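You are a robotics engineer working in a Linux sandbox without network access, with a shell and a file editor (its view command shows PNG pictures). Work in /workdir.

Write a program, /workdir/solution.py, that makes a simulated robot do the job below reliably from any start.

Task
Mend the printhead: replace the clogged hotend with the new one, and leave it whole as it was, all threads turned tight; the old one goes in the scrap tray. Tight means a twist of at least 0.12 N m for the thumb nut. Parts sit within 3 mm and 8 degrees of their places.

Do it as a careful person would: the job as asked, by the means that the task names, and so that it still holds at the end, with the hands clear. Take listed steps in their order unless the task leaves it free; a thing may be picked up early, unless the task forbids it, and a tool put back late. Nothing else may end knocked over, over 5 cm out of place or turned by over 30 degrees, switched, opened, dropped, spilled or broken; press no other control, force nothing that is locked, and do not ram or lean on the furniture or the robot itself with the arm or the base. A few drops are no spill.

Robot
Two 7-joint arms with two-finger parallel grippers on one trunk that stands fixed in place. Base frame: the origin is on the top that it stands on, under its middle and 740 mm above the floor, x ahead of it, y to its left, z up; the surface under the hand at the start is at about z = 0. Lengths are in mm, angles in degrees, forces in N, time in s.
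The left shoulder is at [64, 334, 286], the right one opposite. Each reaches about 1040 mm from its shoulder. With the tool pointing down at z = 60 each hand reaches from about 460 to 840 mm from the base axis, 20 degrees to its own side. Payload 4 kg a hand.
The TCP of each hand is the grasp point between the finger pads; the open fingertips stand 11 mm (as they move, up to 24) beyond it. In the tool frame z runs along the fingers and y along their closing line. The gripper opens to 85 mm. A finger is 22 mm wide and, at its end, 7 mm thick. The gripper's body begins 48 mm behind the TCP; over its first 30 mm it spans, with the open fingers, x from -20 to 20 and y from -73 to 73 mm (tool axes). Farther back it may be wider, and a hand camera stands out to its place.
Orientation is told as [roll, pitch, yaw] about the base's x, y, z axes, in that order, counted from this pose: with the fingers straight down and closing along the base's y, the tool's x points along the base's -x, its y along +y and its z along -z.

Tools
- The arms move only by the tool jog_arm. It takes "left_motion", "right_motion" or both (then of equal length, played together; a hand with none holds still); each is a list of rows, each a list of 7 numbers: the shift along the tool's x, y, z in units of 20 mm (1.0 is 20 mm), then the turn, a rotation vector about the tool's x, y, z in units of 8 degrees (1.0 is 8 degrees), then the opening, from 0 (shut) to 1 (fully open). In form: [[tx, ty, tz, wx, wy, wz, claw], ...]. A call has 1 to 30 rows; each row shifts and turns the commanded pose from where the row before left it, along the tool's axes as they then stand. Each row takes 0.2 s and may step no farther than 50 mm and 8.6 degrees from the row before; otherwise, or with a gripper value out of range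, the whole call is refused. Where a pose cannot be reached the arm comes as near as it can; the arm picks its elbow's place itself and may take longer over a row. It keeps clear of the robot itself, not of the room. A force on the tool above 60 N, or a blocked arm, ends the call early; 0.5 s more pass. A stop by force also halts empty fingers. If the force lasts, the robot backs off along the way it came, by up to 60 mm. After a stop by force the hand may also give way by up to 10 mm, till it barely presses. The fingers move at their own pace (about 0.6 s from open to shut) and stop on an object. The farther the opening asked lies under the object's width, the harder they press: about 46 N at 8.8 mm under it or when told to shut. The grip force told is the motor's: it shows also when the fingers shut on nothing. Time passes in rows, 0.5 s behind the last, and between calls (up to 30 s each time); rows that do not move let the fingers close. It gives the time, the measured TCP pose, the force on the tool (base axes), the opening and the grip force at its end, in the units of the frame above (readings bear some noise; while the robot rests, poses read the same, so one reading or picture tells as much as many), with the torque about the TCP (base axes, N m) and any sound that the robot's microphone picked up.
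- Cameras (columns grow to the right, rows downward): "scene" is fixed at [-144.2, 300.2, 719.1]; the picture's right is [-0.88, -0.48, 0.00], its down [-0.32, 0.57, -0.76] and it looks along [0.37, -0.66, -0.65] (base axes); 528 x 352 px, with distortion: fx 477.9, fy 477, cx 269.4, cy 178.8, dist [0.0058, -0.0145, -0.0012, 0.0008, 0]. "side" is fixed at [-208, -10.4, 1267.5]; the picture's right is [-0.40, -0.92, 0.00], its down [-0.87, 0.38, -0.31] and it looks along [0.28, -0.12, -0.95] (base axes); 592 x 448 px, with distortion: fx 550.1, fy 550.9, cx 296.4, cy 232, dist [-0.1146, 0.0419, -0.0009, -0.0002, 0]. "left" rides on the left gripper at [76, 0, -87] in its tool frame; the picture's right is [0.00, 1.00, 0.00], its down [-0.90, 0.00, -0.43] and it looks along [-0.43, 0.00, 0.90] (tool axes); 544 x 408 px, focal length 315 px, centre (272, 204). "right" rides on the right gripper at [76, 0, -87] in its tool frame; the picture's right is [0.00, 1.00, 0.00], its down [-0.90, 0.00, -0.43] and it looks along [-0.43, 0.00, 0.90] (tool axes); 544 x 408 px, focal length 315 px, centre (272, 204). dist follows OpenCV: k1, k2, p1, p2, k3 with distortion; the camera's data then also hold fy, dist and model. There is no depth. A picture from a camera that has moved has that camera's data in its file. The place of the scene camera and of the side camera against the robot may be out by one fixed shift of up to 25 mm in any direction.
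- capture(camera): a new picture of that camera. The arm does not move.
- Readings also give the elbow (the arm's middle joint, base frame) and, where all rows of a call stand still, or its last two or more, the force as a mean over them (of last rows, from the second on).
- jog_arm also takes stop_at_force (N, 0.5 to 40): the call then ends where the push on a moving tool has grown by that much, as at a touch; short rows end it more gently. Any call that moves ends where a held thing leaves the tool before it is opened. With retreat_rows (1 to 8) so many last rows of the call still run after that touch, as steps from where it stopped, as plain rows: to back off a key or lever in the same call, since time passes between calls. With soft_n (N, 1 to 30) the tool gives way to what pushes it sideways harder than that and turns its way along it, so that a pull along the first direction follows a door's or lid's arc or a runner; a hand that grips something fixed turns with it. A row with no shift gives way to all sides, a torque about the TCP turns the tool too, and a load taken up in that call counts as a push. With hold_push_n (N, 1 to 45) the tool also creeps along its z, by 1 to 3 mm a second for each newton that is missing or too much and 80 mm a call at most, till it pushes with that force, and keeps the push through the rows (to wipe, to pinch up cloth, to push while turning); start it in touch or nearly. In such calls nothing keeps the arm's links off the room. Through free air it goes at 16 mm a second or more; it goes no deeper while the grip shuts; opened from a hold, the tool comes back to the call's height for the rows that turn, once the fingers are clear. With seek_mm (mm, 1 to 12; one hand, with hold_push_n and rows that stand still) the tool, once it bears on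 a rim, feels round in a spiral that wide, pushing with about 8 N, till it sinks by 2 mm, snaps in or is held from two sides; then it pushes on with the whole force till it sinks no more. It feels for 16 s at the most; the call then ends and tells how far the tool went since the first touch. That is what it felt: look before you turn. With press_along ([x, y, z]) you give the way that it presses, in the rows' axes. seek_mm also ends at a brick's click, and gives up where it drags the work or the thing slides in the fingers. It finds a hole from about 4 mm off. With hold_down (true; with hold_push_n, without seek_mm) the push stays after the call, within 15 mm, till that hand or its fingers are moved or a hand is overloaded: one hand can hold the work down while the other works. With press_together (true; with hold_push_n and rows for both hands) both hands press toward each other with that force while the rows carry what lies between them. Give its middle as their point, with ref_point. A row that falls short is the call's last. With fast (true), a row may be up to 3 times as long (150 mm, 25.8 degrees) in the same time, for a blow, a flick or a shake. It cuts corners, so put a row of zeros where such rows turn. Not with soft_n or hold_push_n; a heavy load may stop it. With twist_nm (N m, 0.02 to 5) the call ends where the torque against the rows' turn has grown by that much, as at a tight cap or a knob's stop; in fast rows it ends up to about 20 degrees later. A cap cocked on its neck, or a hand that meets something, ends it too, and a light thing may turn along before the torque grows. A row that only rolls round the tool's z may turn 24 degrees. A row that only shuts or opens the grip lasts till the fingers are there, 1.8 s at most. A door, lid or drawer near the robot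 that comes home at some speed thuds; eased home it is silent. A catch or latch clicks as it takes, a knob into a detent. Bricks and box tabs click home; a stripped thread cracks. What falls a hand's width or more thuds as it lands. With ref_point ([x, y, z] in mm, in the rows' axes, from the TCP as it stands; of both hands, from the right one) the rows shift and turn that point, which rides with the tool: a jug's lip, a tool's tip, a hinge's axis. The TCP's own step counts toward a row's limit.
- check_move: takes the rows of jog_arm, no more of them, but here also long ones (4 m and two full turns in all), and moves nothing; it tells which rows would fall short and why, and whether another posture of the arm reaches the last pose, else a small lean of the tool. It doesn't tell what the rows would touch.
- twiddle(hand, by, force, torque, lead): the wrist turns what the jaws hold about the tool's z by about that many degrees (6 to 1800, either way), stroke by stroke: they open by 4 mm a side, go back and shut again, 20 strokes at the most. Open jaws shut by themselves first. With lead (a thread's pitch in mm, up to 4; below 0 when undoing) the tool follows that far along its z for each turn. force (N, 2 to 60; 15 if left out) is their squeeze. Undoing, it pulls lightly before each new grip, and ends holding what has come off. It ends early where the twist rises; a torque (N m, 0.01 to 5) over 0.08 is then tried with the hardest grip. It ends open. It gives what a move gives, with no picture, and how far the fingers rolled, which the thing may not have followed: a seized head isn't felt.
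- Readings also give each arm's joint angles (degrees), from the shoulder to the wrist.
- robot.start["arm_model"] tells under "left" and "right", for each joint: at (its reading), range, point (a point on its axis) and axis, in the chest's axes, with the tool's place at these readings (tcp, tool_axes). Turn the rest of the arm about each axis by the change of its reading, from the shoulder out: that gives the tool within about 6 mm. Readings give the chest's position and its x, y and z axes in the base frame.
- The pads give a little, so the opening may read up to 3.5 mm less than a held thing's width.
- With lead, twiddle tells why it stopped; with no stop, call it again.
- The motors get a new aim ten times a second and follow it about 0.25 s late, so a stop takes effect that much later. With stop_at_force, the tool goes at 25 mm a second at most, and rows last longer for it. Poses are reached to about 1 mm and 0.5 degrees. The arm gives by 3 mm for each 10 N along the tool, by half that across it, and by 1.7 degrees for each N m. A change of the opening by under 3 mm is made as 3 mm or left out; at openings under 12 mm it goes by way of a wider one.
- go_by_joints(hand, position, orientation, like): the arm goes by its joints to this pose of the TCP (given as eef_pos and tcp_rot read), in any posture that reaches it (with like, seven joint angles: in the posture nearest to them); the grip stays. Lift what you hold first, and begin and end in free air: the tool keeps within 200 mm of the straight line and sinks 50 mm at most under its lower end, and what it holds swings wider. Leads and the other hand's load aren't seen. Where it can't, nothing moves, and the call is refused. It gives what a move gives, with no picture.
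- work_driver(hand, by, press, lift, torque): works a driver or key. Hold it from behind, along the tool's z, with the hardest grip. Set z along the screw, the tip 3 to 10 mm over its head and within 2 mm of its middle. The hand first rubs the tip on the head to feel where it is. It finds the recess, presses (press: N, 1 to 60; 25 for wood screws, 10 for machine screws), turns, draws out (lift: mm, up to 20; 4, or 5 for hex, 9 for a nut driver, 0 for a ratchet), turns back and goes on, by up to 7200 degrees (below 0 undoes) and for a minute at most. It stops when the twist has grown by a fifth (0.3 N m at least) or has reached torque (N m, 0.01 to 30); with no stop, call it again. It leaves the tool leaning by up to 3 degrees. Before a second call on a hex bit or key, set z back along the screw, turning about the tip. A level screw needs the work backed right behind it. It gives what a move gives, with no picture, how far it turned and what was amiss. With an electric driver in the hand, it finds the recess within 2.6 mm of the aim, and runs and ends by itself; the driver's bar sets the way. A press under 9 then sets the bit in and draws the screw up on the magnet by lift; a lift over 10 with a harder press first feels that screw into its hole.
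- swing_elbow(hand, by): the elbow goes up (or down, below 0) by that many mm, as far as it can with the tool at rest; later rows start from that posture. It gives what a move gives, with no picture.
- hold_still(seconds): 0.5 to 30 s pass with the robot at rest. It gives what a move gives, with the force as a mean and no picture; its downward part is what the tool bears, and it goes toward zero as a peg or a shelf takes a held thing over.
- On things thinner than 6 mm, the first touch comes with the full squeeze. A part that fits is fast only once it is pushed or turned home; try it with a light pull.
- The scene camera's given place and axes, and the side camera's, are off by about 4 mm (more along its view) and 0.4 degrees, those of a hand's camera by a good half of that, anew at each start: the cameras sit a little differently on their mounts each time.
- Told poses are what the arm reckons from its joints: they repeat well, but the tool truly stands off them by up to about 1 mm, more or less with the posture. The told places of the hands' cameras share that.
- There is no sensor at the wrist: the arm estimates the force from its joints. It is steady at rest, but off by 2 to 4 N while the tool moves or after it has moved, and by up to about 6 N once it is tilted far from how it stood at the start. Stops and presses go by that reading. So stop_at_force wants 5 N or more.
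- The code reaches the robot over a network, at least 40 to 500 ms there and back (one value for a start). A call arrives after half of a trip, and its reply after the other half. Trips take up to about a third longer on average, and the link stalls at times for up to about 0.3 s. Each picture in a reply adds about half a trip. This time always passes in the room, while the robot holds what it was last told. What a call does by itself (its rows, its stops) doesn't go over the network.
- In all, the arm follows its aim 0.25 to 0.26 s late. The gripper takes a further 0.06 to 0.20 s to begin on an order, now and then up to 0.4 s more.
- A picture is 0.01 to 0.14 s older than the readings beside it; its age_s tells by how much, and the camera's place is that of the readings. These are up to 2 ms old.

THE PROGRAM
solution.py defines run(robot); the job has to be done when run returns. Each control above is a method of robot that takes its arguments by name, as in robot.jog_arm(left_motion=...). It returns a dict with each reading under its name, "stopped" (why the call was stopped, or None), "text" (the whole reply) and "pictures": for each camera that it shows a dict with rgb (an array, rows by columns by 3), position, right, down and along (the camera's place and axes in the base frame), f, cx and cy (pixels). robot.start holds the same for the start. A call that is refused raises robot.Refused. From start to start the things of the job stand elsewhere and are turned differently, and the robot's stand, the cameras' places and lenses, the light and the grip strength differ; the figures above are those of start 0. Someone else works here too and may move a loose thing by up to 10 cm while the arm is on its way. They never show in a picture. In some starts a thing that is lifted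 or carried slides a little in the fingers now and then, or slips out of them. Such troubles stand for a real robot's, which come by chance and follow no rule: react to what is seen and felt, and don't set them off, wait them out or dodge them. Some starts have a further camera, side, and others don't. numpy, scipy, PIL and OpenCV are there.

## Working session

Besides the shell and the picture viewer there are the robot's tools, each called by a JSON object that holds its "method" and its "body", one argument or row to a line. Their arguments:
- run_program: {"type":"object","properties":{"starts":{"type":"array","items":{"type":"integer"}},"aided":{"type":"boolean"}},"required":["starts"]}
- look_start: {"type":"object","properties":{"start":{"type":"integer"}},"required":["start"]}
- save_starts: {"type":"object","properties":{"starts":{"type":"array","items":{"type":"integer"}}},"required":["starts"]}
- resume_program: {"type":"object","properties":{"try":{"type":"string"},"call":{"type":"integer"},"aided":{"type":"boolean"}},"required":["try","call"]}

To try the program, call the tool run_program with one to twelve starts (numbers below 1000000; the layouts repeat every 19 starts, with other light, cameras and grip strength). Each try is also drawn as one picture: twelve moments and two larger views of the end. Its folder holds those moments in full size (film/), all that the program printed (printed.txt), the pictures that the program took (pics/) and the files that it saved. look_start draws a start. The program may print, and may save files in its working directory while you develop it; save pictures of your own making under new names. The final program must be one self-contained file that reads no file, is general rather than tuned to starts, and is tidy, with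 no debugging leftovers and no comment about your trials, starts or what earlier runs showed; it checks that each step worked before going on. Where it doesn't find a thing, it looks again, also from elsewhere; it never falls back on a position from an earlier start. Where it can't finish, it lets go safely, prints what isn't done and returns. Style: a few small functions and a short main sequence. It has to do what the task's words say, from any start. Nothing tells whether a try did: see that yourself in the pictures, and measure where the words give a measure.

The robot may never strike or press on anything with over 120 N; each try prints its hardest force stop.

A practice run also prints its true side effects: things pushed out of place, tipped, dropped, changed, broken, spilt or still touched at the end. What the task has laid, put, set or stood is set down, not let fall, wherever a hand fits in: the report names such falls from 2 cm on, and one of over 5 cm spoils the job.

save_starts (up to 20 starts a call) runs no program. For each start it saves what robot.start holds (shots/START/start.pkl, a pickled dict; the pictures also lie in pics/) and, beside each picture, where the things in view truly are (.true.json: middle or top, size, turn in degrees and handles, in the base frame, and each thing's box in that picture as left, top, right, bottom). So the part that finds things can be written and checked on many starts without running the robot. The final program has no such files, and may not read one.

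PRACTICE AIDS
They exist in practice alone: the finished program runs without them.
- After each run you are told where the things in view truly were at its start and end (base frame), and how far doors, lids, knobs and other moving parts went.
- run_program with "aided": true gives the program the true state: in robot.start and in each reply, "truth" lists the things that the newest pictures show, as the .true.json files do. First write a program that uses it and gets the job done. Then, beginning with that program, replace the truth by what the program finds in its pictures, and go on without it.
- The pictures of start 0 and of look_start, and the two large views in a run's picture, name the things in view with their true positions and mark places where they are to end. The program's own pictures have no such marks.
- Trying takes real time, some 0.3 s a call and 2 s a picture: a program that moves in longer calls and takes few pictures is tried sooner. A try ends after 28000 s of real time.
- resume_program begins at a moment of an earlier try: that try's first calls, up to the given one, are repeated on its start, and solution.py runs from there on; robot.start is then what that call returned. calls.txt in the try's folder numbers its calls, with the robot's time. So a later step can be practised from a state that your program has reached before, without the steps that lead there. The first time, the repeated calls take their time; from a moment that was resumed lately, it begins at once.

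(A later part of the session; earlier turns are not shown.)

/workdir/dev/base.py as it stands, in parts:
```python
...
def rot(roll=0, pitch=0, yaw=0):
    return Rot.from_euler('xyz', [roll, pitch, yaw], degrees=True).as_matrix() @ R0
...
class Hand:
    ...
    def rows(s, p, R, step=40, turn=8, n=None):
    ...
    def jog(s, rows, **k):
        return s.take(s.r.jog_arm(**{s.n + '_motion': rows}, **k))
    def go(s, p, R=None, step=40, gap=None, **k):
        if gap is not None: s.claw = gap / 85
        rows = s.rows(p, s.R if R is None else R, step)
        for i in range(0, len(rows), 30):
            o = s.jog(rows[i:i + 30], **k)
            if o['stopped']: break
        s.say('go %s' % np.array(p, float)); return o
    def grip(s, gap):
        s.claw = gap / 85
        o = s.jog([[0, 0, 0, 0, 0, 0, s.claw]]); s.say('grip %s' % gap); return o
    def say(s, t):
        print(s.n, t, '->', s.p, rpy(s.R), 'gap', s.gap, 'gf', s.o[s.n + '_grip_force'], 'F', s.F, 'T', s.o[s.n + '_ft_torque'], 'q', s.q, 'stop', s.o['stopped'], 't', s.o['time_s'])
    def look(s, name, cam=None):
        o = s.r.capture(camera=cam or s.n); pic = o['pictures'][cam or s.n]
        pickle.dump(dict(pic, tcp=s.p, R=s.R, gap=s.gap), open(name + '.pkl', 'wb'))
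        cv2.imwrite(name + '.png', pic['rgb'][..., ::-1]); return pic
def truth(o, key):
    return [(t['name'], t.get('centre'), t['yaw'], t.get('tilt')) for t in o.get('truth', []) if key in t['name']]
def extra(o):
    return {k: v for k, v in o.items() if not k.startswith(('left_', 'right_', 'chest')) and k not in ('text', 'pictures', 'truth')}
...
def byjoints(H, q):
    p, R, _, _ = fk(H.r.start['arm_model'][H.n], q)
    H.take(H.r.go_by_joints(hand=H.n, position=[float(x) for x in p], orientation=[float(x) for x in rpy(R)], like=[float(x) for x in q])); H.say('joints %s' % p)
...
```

```bash
cd /workdir/runs; cat > /workdir/dev/q.sh <<'EOF'
sed -e 's/; the commanded pose now.*got//; s/the force on the tool changed by as much as was asked/force/; s/^left //; s/ q \[[^]]*\]//; s/  */ /g; s/stop None//; s/{.stopped.: None, .time_s.: [0-9.]*}//' | cut -c1-260
EOF
cat 006*/printed.txt | sh ../dev/q.sh | head -40
```

```text
go [170. -66. 93.] -> [170.7 -66.7 93.9] [ 0. -0.1 149.8] gap 26.7 gf 0.0 F [-0.1 0.5 0.8] T [-0.14, -0.21, -0.01]  t 77.8
go [170. -66. 93.] -> [169.4 -66. 94.1] [-0.1 0. 0.2] gap 26.7 gf 0.1 F [ 0.3 0.9 -2. ] T [-0.27, -0.11, 0.02]  t 82.5
go [170. -66. 93.] -> [170.4 -65.6 92.5] [-0.1 0. 0.4] gap 26.7 gf 0.2 F [ 0.5 0. -2.1] T [-0.18, -0.07, 0.04]  t 83.5
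grip 8 -> [170.4 -65.7 92.4] [-0.1 0. 0.4] gap 18.1 gf 40.4 F [ 0.5 -0.1 -2. ] T [-0.23, -0.06, 0.05]  t 85.0
roll -270 -> [169.9 -65.7 92.9] [ -0.1 -0.2 -89.4] gap 17.3 gf 39.3 F [0.7 1.8 1.3] T [-0.24, 0.03, 0.08]  t 89.7
 {'stopped': None, 'time_s': 89.7, "left joints allow a turn about the tool's z of": [360.0, -10.0]} [('thumb nut', [170.0, -66.0, 73.0], 166.0, 0)]
grip 27 -> [169.8 -65.8 91.7] [ -0.1 -0.2 -89.5] gap 27.5 gf 0.1 F [ 1.2 -0.4 -0.5] T [-0.13, -0.03, 0.09]  t 91.0
[('thumb nut', [170.0, -66.0, 73.0], 166.0, 0)]
grip 16 -> [169.8 -65.9 93.2] [0. 0.1 0.5] gap 17.3 gf 17.3 F [-1.3 0.1 -0.3] T [-0.03, -0.39, -0.02]  t 97.0
roll -270 -> [170. -65.6 93.4] [ -0.2 -0.1 -89.6] gap 17.3 gf 17.1 F [-0.5 1.4 -1. ] T [-0.1, -0.2, 0.07]  t 101.5
 {'stopped': None, 'time_s': 101.5, "left joints allow a turn about the tool's z of": [360.0, -20.0]} [('thumb nut', [170.0, -66.0, 74.0], 75.0, 0)]
grip 27 -> [170. -65.6 93.4] [ -0.1 -0.1 -89.6] gap 26.7 gf 0.1 F [ 0. 0.3 -1.1] T [-0.12, -0.11, 0.08]  t 102.8
[('thumb nut', [170.0, -66.0, 74.0], 75.0, 0)]
grip 16 -> [170. -65.9 94. ] [-0.1 0.1 0.3] gap 17.3 gf 17.7 F [-0.8 1.8 -0.1] T [-0.34, -0.2, 0.0]  t 108.8
roll -270 -> [170. -65.7 93.9] [ -0.2 -0.2 -89.6] gap 17.6 gf 17.3 F [ 2.1 2.8 -0.5] T [-0.25, -0.08, -0.03]  t 113.2
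 {'stopped': None, 'time_s': 113.2, "left joints allow a turn about the tool's z of": [360.0, 0.0]} [('thumb nut', [170.0, -66.0, 74.0], -16.0, 0)]
grip 27 -> [170. -65.7 93.9] [ -0.2 -0.2 -89.6] gap 26.7 gf 0.0 F [ 1.3 1.3 -0.6] T [-0.25, -0.09, -0.05]  t 114.5
[('thumb nut', [170.0, -66.0, 74.0], -16.0, 0)]
grip 16 -> [170. -65.9 94.1] [0. 0.1 0.5] gap 17.6 gf 17.4 F [-0.8 1.1 -0.3] T [-0.28, -0.22, -0.04]  t 120.7
roll -270 -> [170. -65.8 94.4] [ -0.2 -0.2 -89.4] gap 17.6 gf 17.6 F [-0.2 0. -0.5] T [-0.02, -0.23, 0.17]  t 125.2
 {'stopped': None, 'time_s': 125.2, "left joints allow a turn about the tool's z of": [360.0, -30.0]} [('thumb nut', [170.0, -66.0, 75.0], -106.0, 0)]
grip 27 -> [170. -65.9 94.4] [ -0.2 -0.2 -89.6] gap 26.7 gf 0.1 F [-0.7 -1.4 -0.6] T [0.01, -0.25, 0.16]  t 126.5
[('thumb nut', [170.0, -66.0, 75.0], -106.0, 0)]
grip 16 -> [170.4 -65.8 94.9] [-0.2 0.2 0.6] gap 17.6 gf 17.4 F [-0.9 0.7 0.3] T [-0.2, -0.2, 0.08]  t 132.5
roll -270 -> [169.9 -66.1 95.1] [ -0.1 -0. -89.5] gap 17.6 gf 17.2 F [ 0.6 2.6 -0.1] T [-0.29, -0.25, -0.05]  t 137.0
 {'stopped': None, 'time_s': 137.0, "left joints allow a turn about the tool's z of": [360.0, 0.0]} [('thumb nut', [170.0, -66.0, 75.0], 164.0, 0)]
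grip 27 -> [169.9 -66.1 95.1] [ -0.1 0. -89.7] gap 26.7 gf 0.1 F [-0.1 1.6 0.1] T [-0.34, -0.26, -0.05]  t 138.5
[('thumb nut', [170.0, -66.0, 75.0], 164.0, 0)]
grip 16 -> [170.2 -65.9 95.8] [ 0. -0.1 0.4] gap 17.6 gf 17.0 F [1.2 0.5 1. ] T [-0.22, -0.07, 0.0]  t 144.7
roll -270 -> [170.1 -65.9 95.9] [ -0.1 -0.1 -89.4] gap 17.6 gf 17.6 F [-2.5 1.7 0.3] T [-0.11, -0.32, 0.08]  t 149.1
 {'stopped': None, 'time_s': 149.1, "left joints allow a turn about the tool's z of": [360.0, 0.0]} [('thumb nut', [170.0, -66.0, 76.0], 74.0, 0)]
grip 27 -> [170.1 -66. 95.9] [ -0.1 -0.1 -89.6] gap 26.7 gf 0.0 F [-2.4 0.3 0.2] T [-0.12, -0.4, 0.06]  t 150.4
[('thumb nut', [170.0, -66.0, 76.0], 74.0, 0)]
grip 16 -> [169.9 -65.8 95.8] [-0.2 0. 0.5] gap 17.3 gf 17.5 F [ 0.7 0.8 -1.9] T [-0.15, -0.06, -0.03]  t 156.7
roll -270 -> [170.1 -65.7 96.1] [ -0.1 0. -89.7] gap 17.6 gf 17.1 F [ 0.2 1.7 -1.1] T [-0.2, -0.12, 0.04]  t 161.2
 {'stopped': None, 'time_s': 161.2, "left joints allow a turn about the tool's z of": [360.0, 0.0]} [('thumb nut', [170.0, -66.0, 77.0], -16.0, 0)]
pull -> [170.1 -65.7 96.1] [ -0.1 0. -89.7] gap 17.6 gf 16.6 F [ 0.9 0.2 -7. ] T [-0.2, -0.13, 0.01]  t 162.2
[('thumb nut', [170.0, -66.0, 77.0], -16.0, 0)]
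back -> [170.1 -65.7 96.1] [ -0.1 0. -89.7] gap 17.6 gf 17.7 F [ 0.2 1.7 -1.3] T [-0.17, -0.14, 0.0]  t 163.3
grip 27 -> [170.1 -65.7 96.1] [ -0.1 0. -89.7] gap 26.7 gf 0.0 F [ 0.2 0.9 -1.2] T [-0.17, -0.14, 0.02]  t 164.6
```

```bash
cd /workdir; cat > dev/e6.py <<'EOF'
def roll(L, deg, step=24, **k):
    n = int(np.ceil(abs(deg) / step))
    o = L.jog([[0,0,0,0,0,deg/n/8,L.claw]] * n, **k); L.say('roll %d' % deg); print('    ', truth(o, 'nut')[:1], o.get('sound'), [k for k in extra(o) if k not in ('stopped','time_s') and 'allow' not in k]); return o
def run(robot):
    L = Hand(robot, 'left'); L.grip(8)
    L.go([170,-66,108], rot(0,0,225)); L.look('a')
    for dx in (0, 0.7, 1.4, 2.2):
        L.go([170+dx,-66,106]); L.go([170+dx,-66,105])
        L.go([170+dx,-66,94], step=1, stop_at_force=6); print(truth(L.o,'nut')[:1])
        if dx > 2:
            L.jog([[0,0,0,0,0,0,L.claw]]*3, hold_push_n=8, seek_mm=3); L.say('seek'); print(extra(L.o), truth(L.o,'nut')[:1])
            L.jog([[0,0,0,0,0,0,L.claw]]*3); L.say('still')
        L.go([170+dx,-66,108])
    L.go([170,-66,106]); L.go([170,-66,105]); L.go([170,-66,94], step=1, stop_at_force=6)
    for i in range(12):
        L.grip(16)
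        o = roll(L, 200, twist_nm=0.15)
        if o['stopped']: break
        L.grip(27); L.jog([[0,0,0.45/20,0,0,0,L.claw]]+[[0,0,0,0,0,-200/9/8,L.claw]]*9)
EOF
cat dev/base.py dev/e6.py > solution.py
```

```text
(no output)
```

{"method": "resume_program", "body": {
  "try": "006_start0",
  "call": 106,
  "aided": true
}}

```text
start 0: the program ran to its end; ended at 250 s after 26 calls; force stops 0; side effects: ph nut0 is still touched; picture: runs/007_start0/film.png
truly, at the start (base frame, mm): new hotend middle [70.0, -163.0, 7.0], turned -57.0 degrees; fan cover middle [170.0, -100.0, 61.0], turned -90.0 degrees; thumb nut middle [170.0, -66.0, 72.0], turned -90.0 degrees; thumb nut middle [170.0, -134.0, 72.0], turned -90.0 degrees; clogged hotend middle [158.0, -100.0, 43.0], turned -90.0 degrees; scrap top [190.0, -301.0, 4.0], turned -68.0 degrees; leaflet middle [416.0, -192.0, 133.0], turned -98.0 degrees; scrap tray middle [190.0, -301.0, 11.0], turned -68.0 degrees; parts rest middle [169.0, 47.0, 6.0], turned -108.0 degrees
truly, at the end (base frame, mm): new hotend middle [70.0, -163.0, 7.0], turned -57.0 degrees; hotend clamp middle [170.0, -100.0, 52.0], turned -89.0 degrees; fan cover middle [170.0, -100.0, 61.0], turned -89.0 degrees; thumb nut middle [170.0, -66.0, 77.0], turned -5.0 degrees; thumb nut middle [170.0, -134.0, 72.0], turned -90.0 degrees; clogged hotend middle [158.0, -100.0, 43.0], turned -90.0 degrees; scrap top [190.0, -301.0, 4.0], turned -68.0 degrees; parts rest middle [169.0, 47.0, 6.0], turned -108.0 degrees; scrap tray middle [190.0, -301.0, 11.0], turned -68.0 degrees; leaflet middle [416.0, -192.0, 133.0], turned -98.0 degrees; tape measure middle [520.0, 200.0, 33.0], turned 82.0 degrees
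the tool got t 234.3
[('thumb nut', [172.0, -67.0, 86.0], 29.0, 0)]
left seek -> [170.4 -65.4  98.2] [  -0.1   -0.1 -135.2] gap 17.3 gf 45.2 F [-1.1  0.5  0.2] T [-0.18, -0.29, 0.04] q [107.4  37.2  49.3 111.7 -37.7  48.8 -82.4] stop stopped in row 3 (left hand): it sank and bears again, or is held from two sides; the commanded pose is now the measured one t 238.9
{'stopped': 'stopped in row 3 (left hand): it sank and bears again, or is held from two sides; the commanded pose is now the measured one', 'time_s': 238.9, "left joints allow a turn about the tool's z of": [360.0, -50.0], 'the left tool went since the first touch': [-2.1, 0.9, -8.3], 'stopped in row 3 (left hand)': 'it sank and bears again, or is held from two sides; the commanded pose is now the measured one'} [('thumb nut', [170.0, -66.0, 77.0], 29.0, 0)]
left still -> [170.4 -65.4  98.2] [  -0.1   -0.1 -135.2] gap 17.3 gf 46.2 F [-1.2  0.7 -0.3] T [-0.18, -0.29, 0.04] q [107.4  37.2  49.3 111.7 -37.7  48.8 -82.4] stop None t 240.4
left go [172.2 -66.  108. ] -> [172.2 -66.  108.3] [  -0.2   -0.1 -135.2] gap 17.3 gf 45.9 F [ 0.4  0.5 -1.7] T [-0.19, -0.02, 0.0] q [107.9  36.2  50.2 110.9 -36.3  50.3 -83.4] stop None t 241.7
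left go [170. -66. 106.] -> [170.  -65.8 105.9] [  -0.2    0.  -135.2] gap 17.3 gf 45.8 F [0.7 0.8 0. ] T [-0.24, -0.01, 0.03] q [108.   36.5  50.  111.1 -36.6  49.9 -83.4] stop None t 242.7
left go [170. -66. 105.] -> [170.2 -66.1 104.8] [  -0.2   -0.1 -135.2] gap 17.3 gf 46.0 F [1.4 1.6 0.3] T [-0.36, 0.05, 0.08] q [107.9  36.6  49.8 111.1 -36.8  49.8 -83.3] stop None t 243.8
left go [170. -66.  94.] -> [170.4 -65.5  98.4] [  -0.2    0.  -135.2] gap 17.3 gf 45.9 F [-0.7  0.9 -0.5] T [-0.14, -0.23, -0.01] q [107.4  37.1  49.1 111.5 -37.4  48.9 -82.8] stop stopped in row 11 (left hand): the force on the tool changed by as much as was asked; the commanded pose now lies on the row's line, as far along as the tool got t 246.9
left grip 16 -> [170.3 -65.6  98.2] [  -0.2    0.  -135.2] gap 17.3 gf 17.1 F [ 0.5  0.7 -1.5] T [-0.19, -0.05, -0.04] q [107.4  37.2  49.1 111.5 -37.4  48.8 -82.8] stop None t 248.7
left roll 200 -> [170.3 -65.7  98.1] [  -0.3    0.  -169.6] gap 17.3 gf 17.8 F [-0.7 -0.2 -1.1] T [-0.13, -0.17, 0.03] q [ 90.9  31.3  23.5 110.7 -18.   41.9 -67.2] stop stopped in row 3 (left hand): the torque grew by the amount asked; the commanded pose is now the measured one t 250.2
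     [('thumb nut', [170.0, -66.0, 77.0], -5.0, 0)] None ['stopped in row 3 (left hand)']
```

```bash
cd /workdir/runs; tail -2 006*/calls.txt; cat 007*/printed.txt | sh ../dev/q.sh | grep -v '^grip'
```

```text
105 208.3 s jog_arm
106 208.7 s capture
go [170. -66. 108.] -> [170.1 -66.1 108.7] [ -0.2 -0.1 -135.3] gap 17.3 gf 46.2 F [-0.6 1.4 -0.4] T [-0.28, -0.31, 0.12]  t 212.2
go [170. -66. 106.] -> [170.1 -66.6 106. ] [ -0.3 -0.1 -135.1] gap 17.3 gf 45.7 F [-0.5 0.7 -0.6] T [-0.19, -0.32, 0.14]  t 213.9
go [170. -66. 105.] -> [169.7 -65.5 104.8] [ -0.2 -0.1 -135.1] gap 17.3 gf 45.3 F [-0.2 0.2 -0.6] T [-0.17, -0.26, 0.16]  t 214.9
go [170. -66. 94.] -> [170. -65.9 97.8] [ -0.2 -0.1 -135.1] gap 17.3 gf 46.2 F [-1.1 0.3 -0.2] T [-0.19, -0.25, 0.13] stop stopped in row 11 (left hand): force t 218.0
[('thumb nut', [170.0, -66.0, 77.0], 29.0, 0)]
go [170. -66. 108.] -> [170.2 -65.8 108.3] [ -0.2 -0.1 -135.1] gap 17.3 gf 45.5 F [ 0.1 -0.3 -2.5] T [0.03, -0.15, 0.04]  t 219.0
go [170.7 -66. 106. ] -> [170.9 -67.2 106. ] [ -0.2 -0.1 -135.1] gap 17.3 gf 45.9 F [ 0.3 -0.2 -1.3] T [-0.07, -0.13, 0.08]  t 220.2
go [170.7 -66. 105. ] -> [170.7 -65.6 104.7] [ -0.3 -0.2 -135.1] gap 17.3 gf 45.9 F [-0.3 -1.1 -0.7] T [-0.01, -0.11, 0.05]  t 221.2
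go [170.7 -66. 94. ] -> [170.3 -65.7 98.1] [ -0.2 -0.1 -135.1] gap 17.3 gf 45.8 F [-0.8 -0.7 0.4] T [-0.01, -0.17, 0.07] stop stopped in row 10 (left hand): force t 224.2
[('thumb nut', [170.0, -66.0, 77.0], 29.0, 0)]
go [170.7 -66. 108. ] -> [171.2 -65. 108.1] [ -0.2 -0.1 -135.1] gap 17.3 gf 45.8 F [-0.1 0.7 -2.2] T [-0.17, -0.14, 0.04]  t 225.5
go [171.4 -66. 106. ] -> [170.9 -66.5 106. ] [ -0.3 -0.1 -135.1] gap 17.3 gf 46.0 F [ 0.5 1.6 -1.6] T [-0.27, -0.05, 0.08]  t 226.6
go [171.4 -66. 105. ] -> [170.9 -66.3 105.9] [ -0.3 -0.3 -135.2] gap 17.3 gf 46.3 F [-1.6 1. 0.6] T [-0.28, 0.0, 0.09]  t 227.6
go [171.4 -66. 94. ] -> [171.2 -65.9 105.6] [ -0.4 -0.3 -135.1] gap 17.3 gf 45.6 F [-0.2 1.5 -1.5] T [-0.22, -0.08, 0.07] stop stopped in row 4 (left hand): force t 229.3
[('thumb nut', [171.0, -66.0, 85.0], 29.0, 0)]
go [171.4 -66. 108. ] -> [172.3 -66.4 107.7] [ -0.2 0.2 -135.2] gap 17.3 gf 45.3 F [-0.4 0.4 -1.3] T [-0.13, -0.22, 0.01]  t 230.4
go [172.2 -66. 106. ] -> [171.9 -65.2 106.4] [ -0.2 0.2 -135.1] gap 17.3 gf 45.8 F [0. 0.1 0. ] T [-0.07, -0.17, 0.04]  t 231.4
go [172.2 -66. 105. ] -> [172.3 -66.2 106.4] [ -0.3 0.2 -135.2] gap 17.3 gf 45.8 F [-0.5 0.5 2.4] T [-0.06, -0.12, 0.01]  t 232.6
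go [172.2 -66. 94. ] -> [172.5 -66.2 106.4] [ -0.2 0.2 -135.2] gap 17.3 gf 46.4 F [ 0.3 -0.3 0.4] T [-0.03, -0.12, -0.02] stop stopped in row 3 (left hand): force t 234.3
[('thumb nut', [172.0, -67.0, 86.0], 29.0, 0)]
seek -> [170.4 -65.4 98.2] [ -0.1 -0.1 -135.2] gap 17.3 gf 45.2 F [-1.1 0.5 0.2] T [-0.18, -0.29, 0.04] stop stopped in row 3 (left hand): it sank and bears again, or is held from two sides; the commanded pose is now the measured one t 238.9
{'stopped': 'stopped in row 3 (left hand): it sank and bears again, or is held from two sides; the commanded pose is now the measured one', 'time_s': 238.9, "left joints allow a turn about the tool's z of": [360.0, -50.0], 'the left tool went since the first t
still -> [170.4 -65.4 98.2] [ -0.1 -0.1 -135.2] gap 17.3 gf 46.2 F [-1.2 0.7 -0.3] T [-0.18, -0.29, 0.04]  t 240.4
go [172.2 -66. 108. ] -> [172.2 -66. 108.3] [ -0.2 -0.1 -135.2] gap 17.3 gf 45.9 F [ 0.4 0.5 -1.7] T [-0.19, -0.02, 0.0]  t 241.7
go [170. -66. 106.] -> [170. -65.8 105.9] [ -0.2 0. -135.2] gap 17.3 gf 45.8 F [0.7 0.8 0. ] T [-0.24, -0.01, 0.03]  t 242.7
go [170. -66. 105.] -> [170.2 -66.1 104.8] [ -0.2 -0.1 -135.2] gap 17.3 gf 46.0 F [1.4 1.6 0.3] T [-0.36, 0.05, 0.08]  t 243.8
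go [170. -66. 94.] -> [170.4 -65.5 98.4] [ -0.2 0. -135.2] gap 17.3 gf 45.9 F [-0.7 0.9 -0.5] T [-0.14, -0.23, -0.01] stop stopped in row 11 (left hand): force t 246.9
roll 200 -> [170.3 -65.7 98.1] [ -0.3 0. -169.6] gap 17.3 gf 17.8 F [-0.7 -0.2 -1.1] T [-0.13, -0.17, 0.03] stop stopped in row 3 (left hand): the torque grew by the amount asked; the commanded pose is now the measured one t 250.2
 [('thumb nut', [170.0, -66.0, 77.0], -5.0, 0)] None ['stopped in row 3 (left hand)']
```

```bash
cd /workdir; cat > dev/e6.py <<'EOF'
def roll(L, deg, step=24, **k):
    n = int(np.ceil(abs(deg) / step))
    o = L.jog([[0,0,0,0,0,deg/n/8,L.claw]] * n, **k); L.say('roll %d' % deg); print('    ', truth(o, 'nut')[:1], {k: v for k, v in extra(o).items() if k not in ('stopped','time_s') and 'allow' not in k and 'stopped' not in k}); return o
def run(robot):
    L = Hand(robot, 'left'); L.claw = 16/85
    for i in range(11):
        L.grip(16)
        o = roll(L, 240)
        L.grip(27); L.jog([[0,0,(0.53 if i<9 else 0)/20,0,0,0,L.claw]]+[[0,0,0,0,0,-3,L.claw]]*10)
    L.grip(8)
    for i in range(6): roll(L, 1.0)
    for i in range(3): roll(L, 4)
    for i in range(4): roll(L, 30)
    L.grip(27)
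EOF
cat dev/base.py dev/e6.py > solution.py; tail -4 runs/007*/calls.txt
```

```text
129 243.8 s jog_arm
130 246.9 s jog_arm
131 248.7 s jog_arm
132 250.2 s jog_arm
```

{"method": "resume_program", "body": {
  "try": "007_start0",
  "call": 131,
  "aided": true
}}

```text
start 0: the program ran to its end; ended at 388 s after 59 calls; force stops 0; side effects: none; picture: runs/008_start0/film.png
truly, at the start (base frame, mm): new hotend middle [70.0, -163.0, 7.0], turned -57.0 degrees; fan cover middle [170.0, -100.0, 61.0], turned -90.0 degrees; thumb nut middle [170.0, -66.0, 72.0], turned -90.0 degrees; thumb nut middle [170.0, -134.0, 72.0], turned -90.0 degrees; clogged hotend middle [158.0, -100.0, 43.0], turned -90.0 degrees; scrap top [190.0, -301.0, 4.0], turned -68.0 degrees; leaflet middle [416.0, -192.0, 133.0], turned -98.0 degrees; scrap tray middle [190.0, -301.0, 11.0], turned -68.0 degrees; parts rest middle [169.0, 47.0, 6.0], turned -108.0 degrees
truly, at the end (base frame, mm): new hotend middle [70.0, -163.0, 7.0], turned -57.0 degrees; fan cover middle [170.0, -101.0, 61.0], turned -89.0 degrees; thumb nut middle [170.0, -66.0, 72.0], turned 27.0 degrees; thumb nut middle [170.0, -134.0, 72.0], turned -87.0 degrees; clogged hotend middle [158.0, -100.0, 43.0], turned -90.0 degrees; scrap top [190.0, -301.0, 4.0], turned -68.0 degrees; parts rest middle [169.0, 47.0, 6.0], turned -108.0 degrees; scrap tray middle [190.0, -301.0, 11.0], turned -68.0 degrees; leaflet middle [416.0, -192.0, 133.0], turned -98.0 degrees; tape measure middle [520.0, 200.0, 33.0], turned 82.0 degrees
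1 -66.5  93.6] [  -0.1   -0.3 -138.8] gap 17.6 gf 39.9 F [-2.9 -1.2 -0.9] T [-0.03, -0.06, 0.16] q [112.9  42.3  59.5 112.  -46.4  53.8 -70.8] stop None t 374.8
     [('thumb nut', [170.0, -66.0, 72.0], 28.0, 0)] {}
left roll 1 -> [169.2 -66.5  93.6] [  -0.3   -0.4 -139.6] gap 17.6 gf 39.5 F [-2.8 -0.3 -1.7] T [-0.17, -0.03, 0.17] q [112.6  42.2  59.2 111.9 -46.3  53.9 -70. ] stop None t 375.9
     [('thumb nut', [170.0, -66.0, 72.0], 27.0, 0)] {}
left roll 1 -> [169.3 -66.4  93.5] [  -0.2   -0.4 -140.8] gap 17.6 gf 40.2 F [-3.  -0.3 -1.3] T [-0.2, -0.05, 0.22] q [112.5  42.   59.  112.  -46.1  53.5 -69. ] stop None t 377.0
     [('thumb nut', [170.0, -66.0, 72.0], 27.0, 0)] {}
left roll 4 -> [169.8 -66.2  93.3] [  -0.3   -0.3 -144.7] gap 17.6 gf 40.0 F [ 0.2  1.8 -1.1] T [-0.23, -0.05, 0.27] q [111.9  41.6  57.9 111.9 -45.2  53.1 -65.9] stop None t 378.1
     [('thumb nut', [170.0, -66.0, 72.0], 27.0, 0)] {}
left roll 4 -> [169.5 -66.4  93.3] [  -0.2   -0.3 -148.6] gap 18.1 gf 40.8 F [-0.5  1.1 -0.2] T [-0.22, -0.22, 0.26] q [111.5  41.1  56.8 111.9 -44.4  52.5 -62.8] stop None t 379.2
     [('thumb nut', [170.0, -66.0, 72.0], 27.0, 0)] {}
left roll 4 -> [169.8 -66.1  93.3] [   0.    -0.3 -152.9] gap 18.1 gf 41.2 F [-1.1 -0.3 -0.9] T [0.07, -0.27, 0.2] q [110.9  40.4  55.7 112.1 -43.6  51.5 -59.2] stop None t 380.3
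     [('thumb nut', [170.0, -66.0, 72.0], 27.0, 0)] {}
left roll 30 -> [169.6 -66.1  92.9] [ -0.3  -0.1 177.2] gap 18.1 gf 40.7 F [ 0.5  0.2 -0.5] T [-0.16, -0.21, 0.3] q [ 98.3  33.7  34.5 111.3 -27.2  43.4 -45.2] stop None t 381.7
     [('thumb nut', [170.0, -66.0, 72.0], 27.0, 0)] {}
left roll 30 -> [169.8 -65.9  93. ] [  0.1  -0.3 146.7] gap 18.1 gf 41.5 F [-0.1  1.1 -1.7] T [-0.28, -0.14, 0.18] q [ 82.7  30.8  12.  110.9 -10.   39.5 -31.3] stop None t 383.0
     [('thumb nut', [170.0, -66.0, 72.0], 27.0, 0)] {}
left roll 30 -> [170.  -66.2  93.4] [  0.1  -0.2 116.8] gap 18.1 gf 41.4 F [ 0.4  1.  -0.5] T [-0.24, -0.13, 0.25] q [ 70.7  30.9  -4.8 110.3   3.7  39.1 -14.5] stop None t 384.4
     [('thumb nut', [170.0, -66.0, 72.0], 27.0, 0)] {}
left roll 30 -> [169.9 -66.6  93.4] [ 0.2  0.  86.8] gap 18.1 gf 41.4 F [-1.6  1.  -0.8] T [-0.28, -0.42, 0.16] q [ 63.4  31.8 -15.2 110.1  12.2  39.7   7.4] stop None t 385.7
     [('thumb nut', [170.0, -66.0, 72.0], 27.0, 0)] {}
left grip 27 -> [169.9 -66.6  93.4] [ 0.2  0.  86.8] gap 26.7 gf 0.1 F [-1.3  1.1 -0.7] T [-0.29, -0.37, 0.02] q [ 63.4  31.8 -15.2 110.1  12.2  39.6   7.4] stop None t 387.4
```

```bash
cd /workdir/runs; cat 008*/printed.txt | sh ../dev/q.sh | grep -v '^grip 16' | paste - - | head -0;  cat 008*/printed.txt | sh ../dev/q.sh | grep -v '^grip 16' | sed "s/thumb nut//; s/{}//"
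```

```text
roll 240 -> [170. -65.6 98.1] [ -0.2 0.3 -15.3] gap 17.3 gf 17.8 F [-2.5 3.5 -0.2] T [-0.08, -0.05, 0.01]  t 253.6
 [('', [170.0, -66.0, 77.0], 150.0, 0)] 
grip 27 -> [170.1 -65.6 98.2] [ -0.1 0.3 -15.8] gap 26.7 gf 0.0 F [0.9 1.4 0.3] T [-0.22, -0.08, 0.02]  t 255.8
roll 240 -> [170.3 -65.8 97.5] [ 0. 0.2 -15.3] gap 17.3 gf 16.5 F [ 0.4 3.3 -2.3] T [0.14, 0.0, 0.14]  t 265.0
 [('', [170.0, -66.0, 76.0], -90.0, 0)] 
grip 27 -> [170.1 -66.7 97.9] [ -0.2 0. -15.3] gap 26.7 gf 0.0 F [ 0.9 0.9 -1.7] T [-0.1, -0.1, 0.07]  t 266.3
roll 240 -> [170.4 -65.8 97.1] [ 0. -0.1 -15.4] gap 17.3 gf 17.9 F [-1.3 4.9 -1.5] T [-0.24, -0.15, 0.14]  t 275.5
 [('', [170.0, -66.0, 76.0], 31.0, 0)] 
grip 27 -> [169.8 -66.4 97.4] [ -0.1 -0.1 -15.1] gap 26.7 gf 0.1 F [ 0.2 1.9 -2. ] T [-0.31, -0.12, 0.1]  t 276.9
roll 240 -> [170.8 -66. 96.4] [ -0.1 -0.1 -15.4] gap 17.6 gf 17.6 F [-3.3 4.2 -1.4] T [-0.28, -0.53, 0.05]  t 286.2
 [('', [170.0, -66.0, 75.0], 151.0, 0)] 
grip 27 -> [170. -66.5 97. ] [ -0.1 -0.1 -15.4] gap 26.7 gf 0.1 F [-0.6 0.6 -1.5] T [-0.12, -0.29, 0.08]  t 287.5
roll 240 -> [170.3 -65.8 96. ] [ 0. 0.1 -15.2] gap 17.6 gf 17.6 F [0.3 2.6 1.2] T [0.07, -0.06, 0.11]  t 296.9
 [('', [170.0, -66.0, 75.0], -89.0, 0)] 
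grip 27 -> [169.4 -66.8 96. ] [ 0. 0. -15.] gap 26.7 gf 0.1 F [ 0.9 -0.4 1.5] T [0.08, 0.02, 0.12]  t 298.2
roll 240 -> [170.6 -66. 95.5] [ -0.1 -0.1 -15.5] gap 17.6 gf 17.4 F [0.6 2.2 0.6] T [0.22, -0.21, 0.1]  t 307.4
 [('', [170.0, -66.0, 74.0], 31.0, 0)] 
grip 27 -> [169.6 -66.7 95.5] [ -0.1 0. -15. ] gap 26.7 gf 0.0 F [-0.1 -0.4 -1. ] T [0.1, -0.29, 0.17]  t 308.7
roll 240 -> [170.7 -66. 95.4] [ -0.1 0.1 -15.5] gap 17.6 gf 17.2 F [-2.8 5.1 -4.1] T [-0.22, -0.34, 0.02]  t 318.7
 [('', [170.0, -66.0, 73.0], 151.0, 0)] 
grip 27 -> [170.7 -65.9 94.3] [ -0.1 0.1 -15.4] gap 26.7 gf 0.2 F [-0.6 2. 0.1] T [-0.41, -0.26, 0.09]  t 321.6
roll 240 -> [170.2 -65.8 94.5] [ -0.2 0.1 -15.3] gap 17.3 gf 17.2 F [0.4 2.6 1. ] T [-0.02, -0.29, -0.02]  t 330.9
 [('', [170.0, -66.0, 73.0], -89.0, 0)] 
grip 27 -> [169.8 -66.2 95.3] [ -0.1 0. -15.4] gap 26.7 gf 0.1 F [-0.1 0.6 -0.1] T [-0.08, -0.14, -0.01]  t 332.3
roll 240 -> [170.6 -66. 94.1] [ -0.1 0. -15.3] gap 17.6 gf 18.6 F [-0.3 4.1 -1.4] T [-0.18, -0.21, 0.02]  t 341.9
 [('', [170.0, -66.0, 72.0], 37.0, 0)] 
grip 27 -> [169.8 -66.6 94.3] [ -0.1 0. -15.4] gap 26.7 gf 0.1 F [ 0.1 -0.8 -0.4] T [0.06, -0.16, 0.01]  t 343.3
roll 240 -> [170.2 -65.6 94.7] [ -0.2 -0.1 -15.3] gap 17.6 gf 16.3 F [-0.2 2.2 1.9] T [-0.23, -0.18, 0.05]  t 352.8
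 [('', [170.0, -66.0, 72.0], 32.0, 0)] 
grip 27 -> [170.2 -66.1 93.4] [ 0.2 0.2 -15.3] gap 26.7 gf 0.1 F [ 0.7 0.7 -0.2] T [-0.18, -0.04, 0.04]  t 354.1
roll 240 -> [170.4 -65.6 94.9] [ -0.2 0. -15.3] gap 17.6 gf 17.4 F [-1.8 2.3 0.3] T [-0.21, -0.49, 0.18]  t 363.6
 [('', [170.0, -66.0, 72.0], 27.0, 0)] 
grip 27 -> [169.1 -66.3 93.8] [ -0.2 0. -15.3] gap 26.7 gf 0.1 F [-1.3 2. -2. ] T [-0.37, -0.46, 0.12]  t 364.9
grip 8 -> [169.2 -66.6 93.7] [ -0.3 -0.1 -135.3] gap 17.6 gf 39.6 F [-1.8 1.3 0.2] T [-0.19, -0.3, 0.12]  t 370.4
roll 1 -> [169.1 -66.7 93.6] [ -0.3 -0.2 -135.7] gap 17.3 gf 39.6 F [-3.3 -0.3 -0.6] T [-0.17, -0.24, 0.23]  t 371.5
 [('', [170.0, -66.0, 72.0], 30.0, 0)] 
roll 1 -> [169.2 -66.5 93.6] [ -0.1 -0.5 -137. ] gap 17.6 gf 39.7 F [-3. -0.7 -0.9] T [-0.04, -0.1, 0.18]  t 372.6
 [('', [170.0, -66.0, 72.0], 30.0, 0)] 
roll 1 -> [169.1 -66.5 93.6] [ 0. -0.2 -137.8] gap 17.6 gf 39.7 F [-3.1 -0.3 -1.6] T [-0.2, -0.09, 0.18]  t 373.6
 [('', [170.0, -66.0, 72.0], 29.0, 0)] 
roll 1 -> [169.1 -66.5 93.6] [ -0.1 -0.3 -138.8] gap 17.6 gf 39.9 F [-2.9 -1.2 -0.9] T [-0.03, -0.06, 0.16]  t 374.8
 [('', [170.0, -66.0, 72.0], 28.0, 0)] 
roll 1 -> [169.2 -66.5 93.6] [ -0.3 -0.4 -139.6] gap 17.6 gf 39.5 F [-2.8 -0.3 -1.7] T [-0.17, -0.03, 0.17]  t 375.9
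 [('', [170.0, -66.0, 72.0], 27.0, 0)] 
roll 1 -> [169.3 -66.4 93.5] [ -0.2 -0.4 -140.8] gap 17.6 gf 40.2 F [-3. -0.3 -1.3] T [-0.2, -0.05, 0.22]  t 377.0
 [('', [170.0, -66.0, 72.0], 27.0, 0)] 
roll 4 -> [169.8 -66.2 93.3] [ -0.3 -0.3 -144.7] gap 17.6 gf 40.0 F [ 0.2 1.8 -1.1] T [-0.23, -0.05, 0.27]  t 378.1
 [('', [170.0, -66.0, 72.0], 27.0, 0)] 
roll 4 -> [169.5 -66.4 93.3] [ -0.2 -0.3 -148.6] gap 18.1 gf 40.8 F [-0.5 1.1 -0.2] T [-0.22, -0.22, 0.26]  t 379.2
 [('', [170.0, -66.0, 72.0], 27.0, 0)] 
roll 4 -> [169.8 -66.1 93.3] [ 0. -0.3 -152.9] gap 18.1 gf 41.2 F [-1.1 -0.3 -0.9] T [0.07, -0.27, 0.2]  t 380.3
 [('', [170.0, -66.0, 72.0], 27.0, 0)] 
roll 30 -> [169.6 -66.1 92.9] [ -0.3 -0.1 177.2] gap 18.1 gf 40.7 F [ 0.5 0.2 -0.5] T [-0.16, -0.21, 0.3]  t 381.7
 [('', [170.0, -66.0, 72.0], 27.0, 0)] 
roll 30 -> [169.8 -65.9 93. ] [ 0.1 -0.3 146.7] gap 18.1 gf 41.5 F [-0.1 1.1 -1.7] T [-0.28, -0.14, 0.18]  t 383.0
 [('', [170.0, -66.0, 72.0], 27.0, 0)] 
roll 30 -> [170. -66.2 93.4] [ 0.1 -0.2 116.8] gap 18.1 gf 41.4 F [ 0.4 1. -0.5] T [-0.24, -0.13, 0.25]  t 384.4
 [('', [170.0, -66.0, 72.0], 27.0, 0)] 
roll 30 -> [169.9 -66.6 93.4] [ 0.2 0. 86.8] gap 18.1 gf 41.4 F [-1.6 1. -0.8] T [-0.28, -0.42, 0.16]  t 385.7
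 [('', [170.0, -66.0, 72.0], 27.0, 0)] 
grip 27 -> [169.9 -66.6 93.4] [ 0.2 0. 86.8] gap 26.7 gf 0.1 F [-1.3 1.1 -0.7] T [-0.29, -0.37, 0.02]  t 387.4
```

```bash
cd /workdir; cat > dev/e7.py <<'EOF'
import re
def edge(L, via, c, d, r0, z, R, gap):
    p0, R0_, cl = L.p, L.R, L.claw; L.claw = gap / 85; rows = []
    a = np.array([c[0] + d[0] * r0, c[1] + d[1] * r0, z])
    for p in (via, a + [0, 0, max(0, 200 - z)], a):
        rows += L.rows(p, R, n=1); L.p, L.R = np.array(p, float), R
    rows += L.rows(a - np.array([d[0], d[1], 0]) * 108, R, n=27)
    L.p, L.R, L.claw = p0, R0_, cl
    t = L.r.check_move(left_motion=rows)['text']
    m = re.search(r'short: row (\d+).*?\(row \d+: (.*?);', t)
    return (r0 - 4 * (int(m[1]) - 4), m[2][-12:]) if m else t
def run(robot):
    L = Hand(robot, 'left'); Rt = Hand(robot, 'right')
    Rt.go([Rt.p[0], Rt.p[1], 380])
    byjoints(Rt, [0,-25,90,110,30,70,-90])
    L.go([250, -50, 380], rot(0,0,135), gap=28)
    via = [260,-150,250]
    for gap in (28, 85):
      L.grip(gap)
      for yaw in (180, 90):
        print('base', gap, yaw, [(z, edge(L, via, (60,-330), (1,0), 180, z, rot(0,0,yaw), gap)) for z in (22, 64, 93, 130, 200)])
    L.grip(28)
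    print('base from y', [(z, edge(L, via, (60,-330), (0,1), 190, z, rot(0,0,270), 28)) for z in (22, 64, 93, 130, 200)])
    print('base diag', [(z, edge(L, via, (60,-330), (.707,.707), 190, z, rot(0,0,225), 28)) for z in (22, 64, 93, 130, 200)])
    print('base cam', [(z, edge(L, via, (60,-330), (0,1), 230, z, rot(0,0,90), 28)) for z in (22, 64, 93, 130, 200)])
    for lean in (10, 20, 30):
        print('lean', lean, [(z, edge(L, via, (60,-330), (1,0), 160, z, rot(0,lean,180), 28)) for z in (22, 64, 93)])
    print('mast x', [(z, edge(L, via, (0,0), (1,0), 170, z, rot(0,0,180), 28)) for z in (22, 64, 93, 130, 200, 300)])
    print('mast y', [(z, edge(L, [200,-150,250], (0,0), (0,-1), 170, z, rot(0,0,90), 28)) for z in (22, 64, 93, 130, 200, 300)])
    print('mast cam', [(z, edge(L, via, (0,0), (1,0), 220, z, rot(0,0,0), 28)) for z in (22, 64, 93, 130, 200, 300)])
    L.go([150,-100,380], rot(0,0,180)); L.look('s1'); L.look('sc', 'scene'); L.look('sd', 'side')
EOF
cat dev/base.py dev/e7.py > solution.py
```

```text
(no output)
```

{"method": "run_program", "body": {
  "starts": [4],
  "aided": true
}}

```text
start 4: the program ran to its end; ended at 25 s after 72 calls; force stops 0; side effects: none; picture: runs/009_start4/film.png
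truly, at the start (base frame, mm): new hotend middle [241.0, -589.0, 7.0], turned -69.0 degrees; hotend clamp middle [170.0, -300.0, 52.0], turned -90.0 degrees; fan cover middle [170.0, -300.0, 61.0], turned -90.0 degrees; thumb nut middle [170.0, -266.0, 72.0], turned -90.0 degrees; thumb nut middle [170.0, -334.0, 72.0], turned -90.0 degrees; clogged hotend middle [158.0, -300.0, 43.0], turned -90.0 degrees; scrap top [298.0, -430.0, 4.0], turned 4.0 degrees; leaflet middle [503.0, -329.0, 133.0], turned -89.0 degrees; scrap tray middle [298.0, -430.0, 11.0], turned 4.0 degrees; tape measure middle [520.0, 0.0, 33.0], turned 82.0 degrees
truly, at the end (base frame, mm): new hotend middle [241.0, -589.0, 7.0], turned -69.0 degrees; hotend clamp middle [170.0, -300.0, 52.0], turned -90.0 degrees; fan cover middle [170.0, -300.0, 61.0], turned -90.0 degrees; thumb nut middle [170.0, -266.0, 72.0], turned -90.0 degrees; thumb nut middle [170.0, -334.0, 72.0], turned -90.0 degrees; clogged hotend middle [158.0, -300.0, 43.0], turned -90.0 degrees; scrap top [298.0, -430.0, 4.0], turned 4.0 degrees; parts rest middle [213.0, -153.0, 6.0], turned -106.0 degrees
"robot's body")), (64, (112, "robot's body")), (93, (112, "robot's body")), (130, (104, 'he other arm')), (200, (104, 'he other arm'))]
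base 28 90 [(22, (124, "robot's body")), (64, (124, "robot's body")), (93, (124, "robot's body")), (130, (124, "robot's body")), (200, (116, 'he other arm'))]
left grip 85 -> [250.1 -50.  380.1] [ -0.1   0.  134.8] gap 85.3 gf 0.0 F [ 0.5 -0.4  0.6] T [0.09, 0.17, -0.19] q [ 69.1  15.1   8.1  75.4  -2.   89.7 -16.1] stop None t 12.9
base 85 180 [(22, (112, "robot's body")), (64, (112, "robot's body")), (93, (112, "robot's body")), (130, (104, 'he other arm')), (200, (104, 'he other arm'))]
base 85 90 [(22, (132, "robot's body")), (64, (132, "robot's body")), (93, (132, "robot's body")), (130, (132, "robot's body")), (200, (128, 'he other arm'))]
left grip 28 -> [250. -50. 380.] [ -0.1   0.  134.8] gap 28.1 gf 0.0 F [ 0.6 -0.4  0.7] T [0.09, 0.17, -0.19] q [ 69.1  15.1   8.1  75.4  -2.   89.6 -16.1] stop None t 15.9
base from y [(22, (106, 'he other arm')), (64, (106, 'he other arm')), (93, (110, 'he other arm')), (130, (118, 'he other arm')), (200, (122, 'he other arm'))]
base diag [(22, (110, 'he other arm')), (64, (110, "robot's body")), (93, (110, "robot's body")), (130, (114, 'he other arm')), (200, (118, 'he other arm'))]
base cam [(22, (150, "robot's body")), (64, (150, "robot's body")), (93, (154, 'he other arm')), (130, (158, 'he other arm')), (200, (166, 'he other arm'))]
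lean 10 [(22, (152, 'he other arm')), (64, (132, 'he other arm')), (93, (132, "robot's body"))]
lean 20 [(22, (164, 'he other arm')), (64, (164, 'he other arm')), (93, (164, 'he other arm'))]
lean 30 [(22, (168, 'he other arm')), (64, (168, 'he other arm')), (93, (168, 'he other arm'))]
mast x [(22, (70, "robot's body")), (64, 'every row is in reach'), (93, 'every row is in reach'), (130, 'every row is in reach'), (200, 'every row is in reach'), (300, 'every row is in reach')]
mast y [(22, (70, "robot's body")), (64, (70, "robot's body")), (93, (70, "robot's body")), (130, (66, "robot's body")), (200, 'every row is in reach'), (300, 'every row is in reach')]
mast cam [(22, 'every row is in reach'), (64, 'every row is in reach'), (93, 'every row is in reach'), (130, 'every row is in reach'), (200, 'every row is in reach'), (300, 'every row is in reach')]
left go [ 150. -100.  380.] -> [ 149.8 -100.6  380.5] [   0.1   -0.1 -179.7] gap 28.1 gf 0.0 F [ 0.8  0.3 -0.5] T [0.07, 0.2, -0.16] q [ 85.   17.2  10.2  72.6  -3.1  90.4 -75.5] stop None t 24.4
```

```bash
cd /workdir/runs/009*; python3 -c "
import cv2,numpy as np
im=[cv2.resize(cv2.imread(x+'.png'),(544,408)) for x in ['s1','sc','sd']]
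cv2.imwrite('/workdir/v/a.png',np.hstack(im))
"
```

```text
(no output)
```

View /workdir/v/a.png

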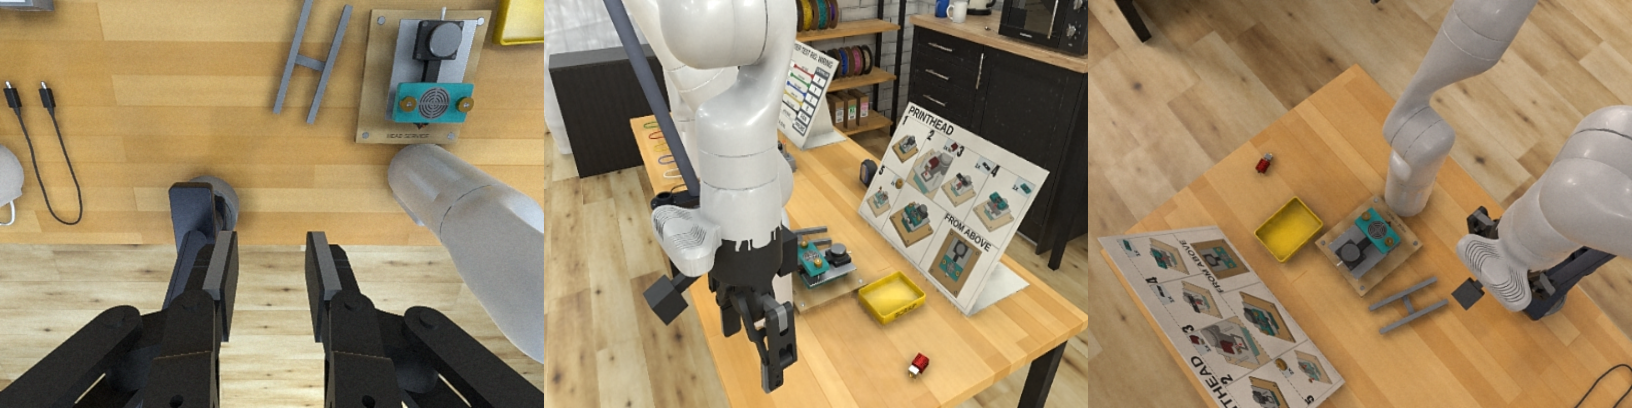

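```bash
cd /workdir; cat > dev/ortho.py <<'EOF'
import numpy as np, cv2, pickle
def proj(pic, P):
    d = np.asarray(P, float) - pic['position']
    z = d @ pic['along']
    return np.stack([pic['cx'] + pic['f'] * (d @ pic['right']) / z, pic['cy'] + pic['f'] * (d @ pic['down']) / z], -1)
def ortho(pic, c, z, half, s, ang=0, grid=10):
    u = (np.arange(int(2*half[0]*s)) / s - half[0]); v = -(np.arange(int(2*half[1]*s)) / s - half[1])
    U, V = np.meshgrid(u, v); a = np.radians(ang)
    P = np.stack([c[0] + U*np.cos(a) - V*np.sin(a), c[1] + U*np.sin(a) + V*np.cos(a), U*0 + z], -1)
    m = proj(pic, P).astype(np.float32)
    im = cv2.remap(np.ascontiguousarray(pic['rgb'][..., ::-1]), m[..., 0], m[..., 1], cv2.INTER_CUBIC)
    if grid:
      for x in range(-(half[0]//grid)*grid, half[0], grid):
        for y in range(-(half[1]//grid)*grid, half[1], grid):
            cv2.drawMarker(im, (int((x+half[0])*s), int((half[1]-y)*s)), (0,255,0) if x or y else (255,0,255), cv2.MARKER_CROSS, 7)
    return im
def L(p): return pickle.load(open('/workdir/runs/' + p + '.pkl', 'rb'))
EOF
python3 - <<'EOF'
exec(open('/workdir/dev/ortho.py').read())
ims=[ortho(L('004_start0/d3'),(70,-163),14,(40,25),7,33), ortho(L('004_start0/h1'),(160,-100),50,(40,25),7), ortho(L('004_start0/p2'),(170,-100),39,(40,25),7),
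ortho(L('002_start0/ph4'),(70,-163),14,(40,25),7,33), ortho(L('004_start0/d1'),(170,-100),55,(40,25),7,90), ortho(L('004_start0/p3'),(170,-100),39,(40,25),7)]
a=np.vstack([np.hstack(ims[:3]),np.hstack(ims[3:])])
b=np.hstack([ortho(L('004_start0/c1'),(170,-100),67,(60,50),7,90), ortho(L('004_start0/p2'),(210,-100),36,(70,50),6)[:600].repeat(1,0)[:,:840].copy() if 0 else cv2.copyMakeBorder(ortho(L('004_start0/p2'),(200,-100),36,(70,50),6),0,100,0,0,0)])
cv2.imwrite('/workdir/v/a.png',np.vstack([a,b]))
EOF
```

```text
(no output)
```

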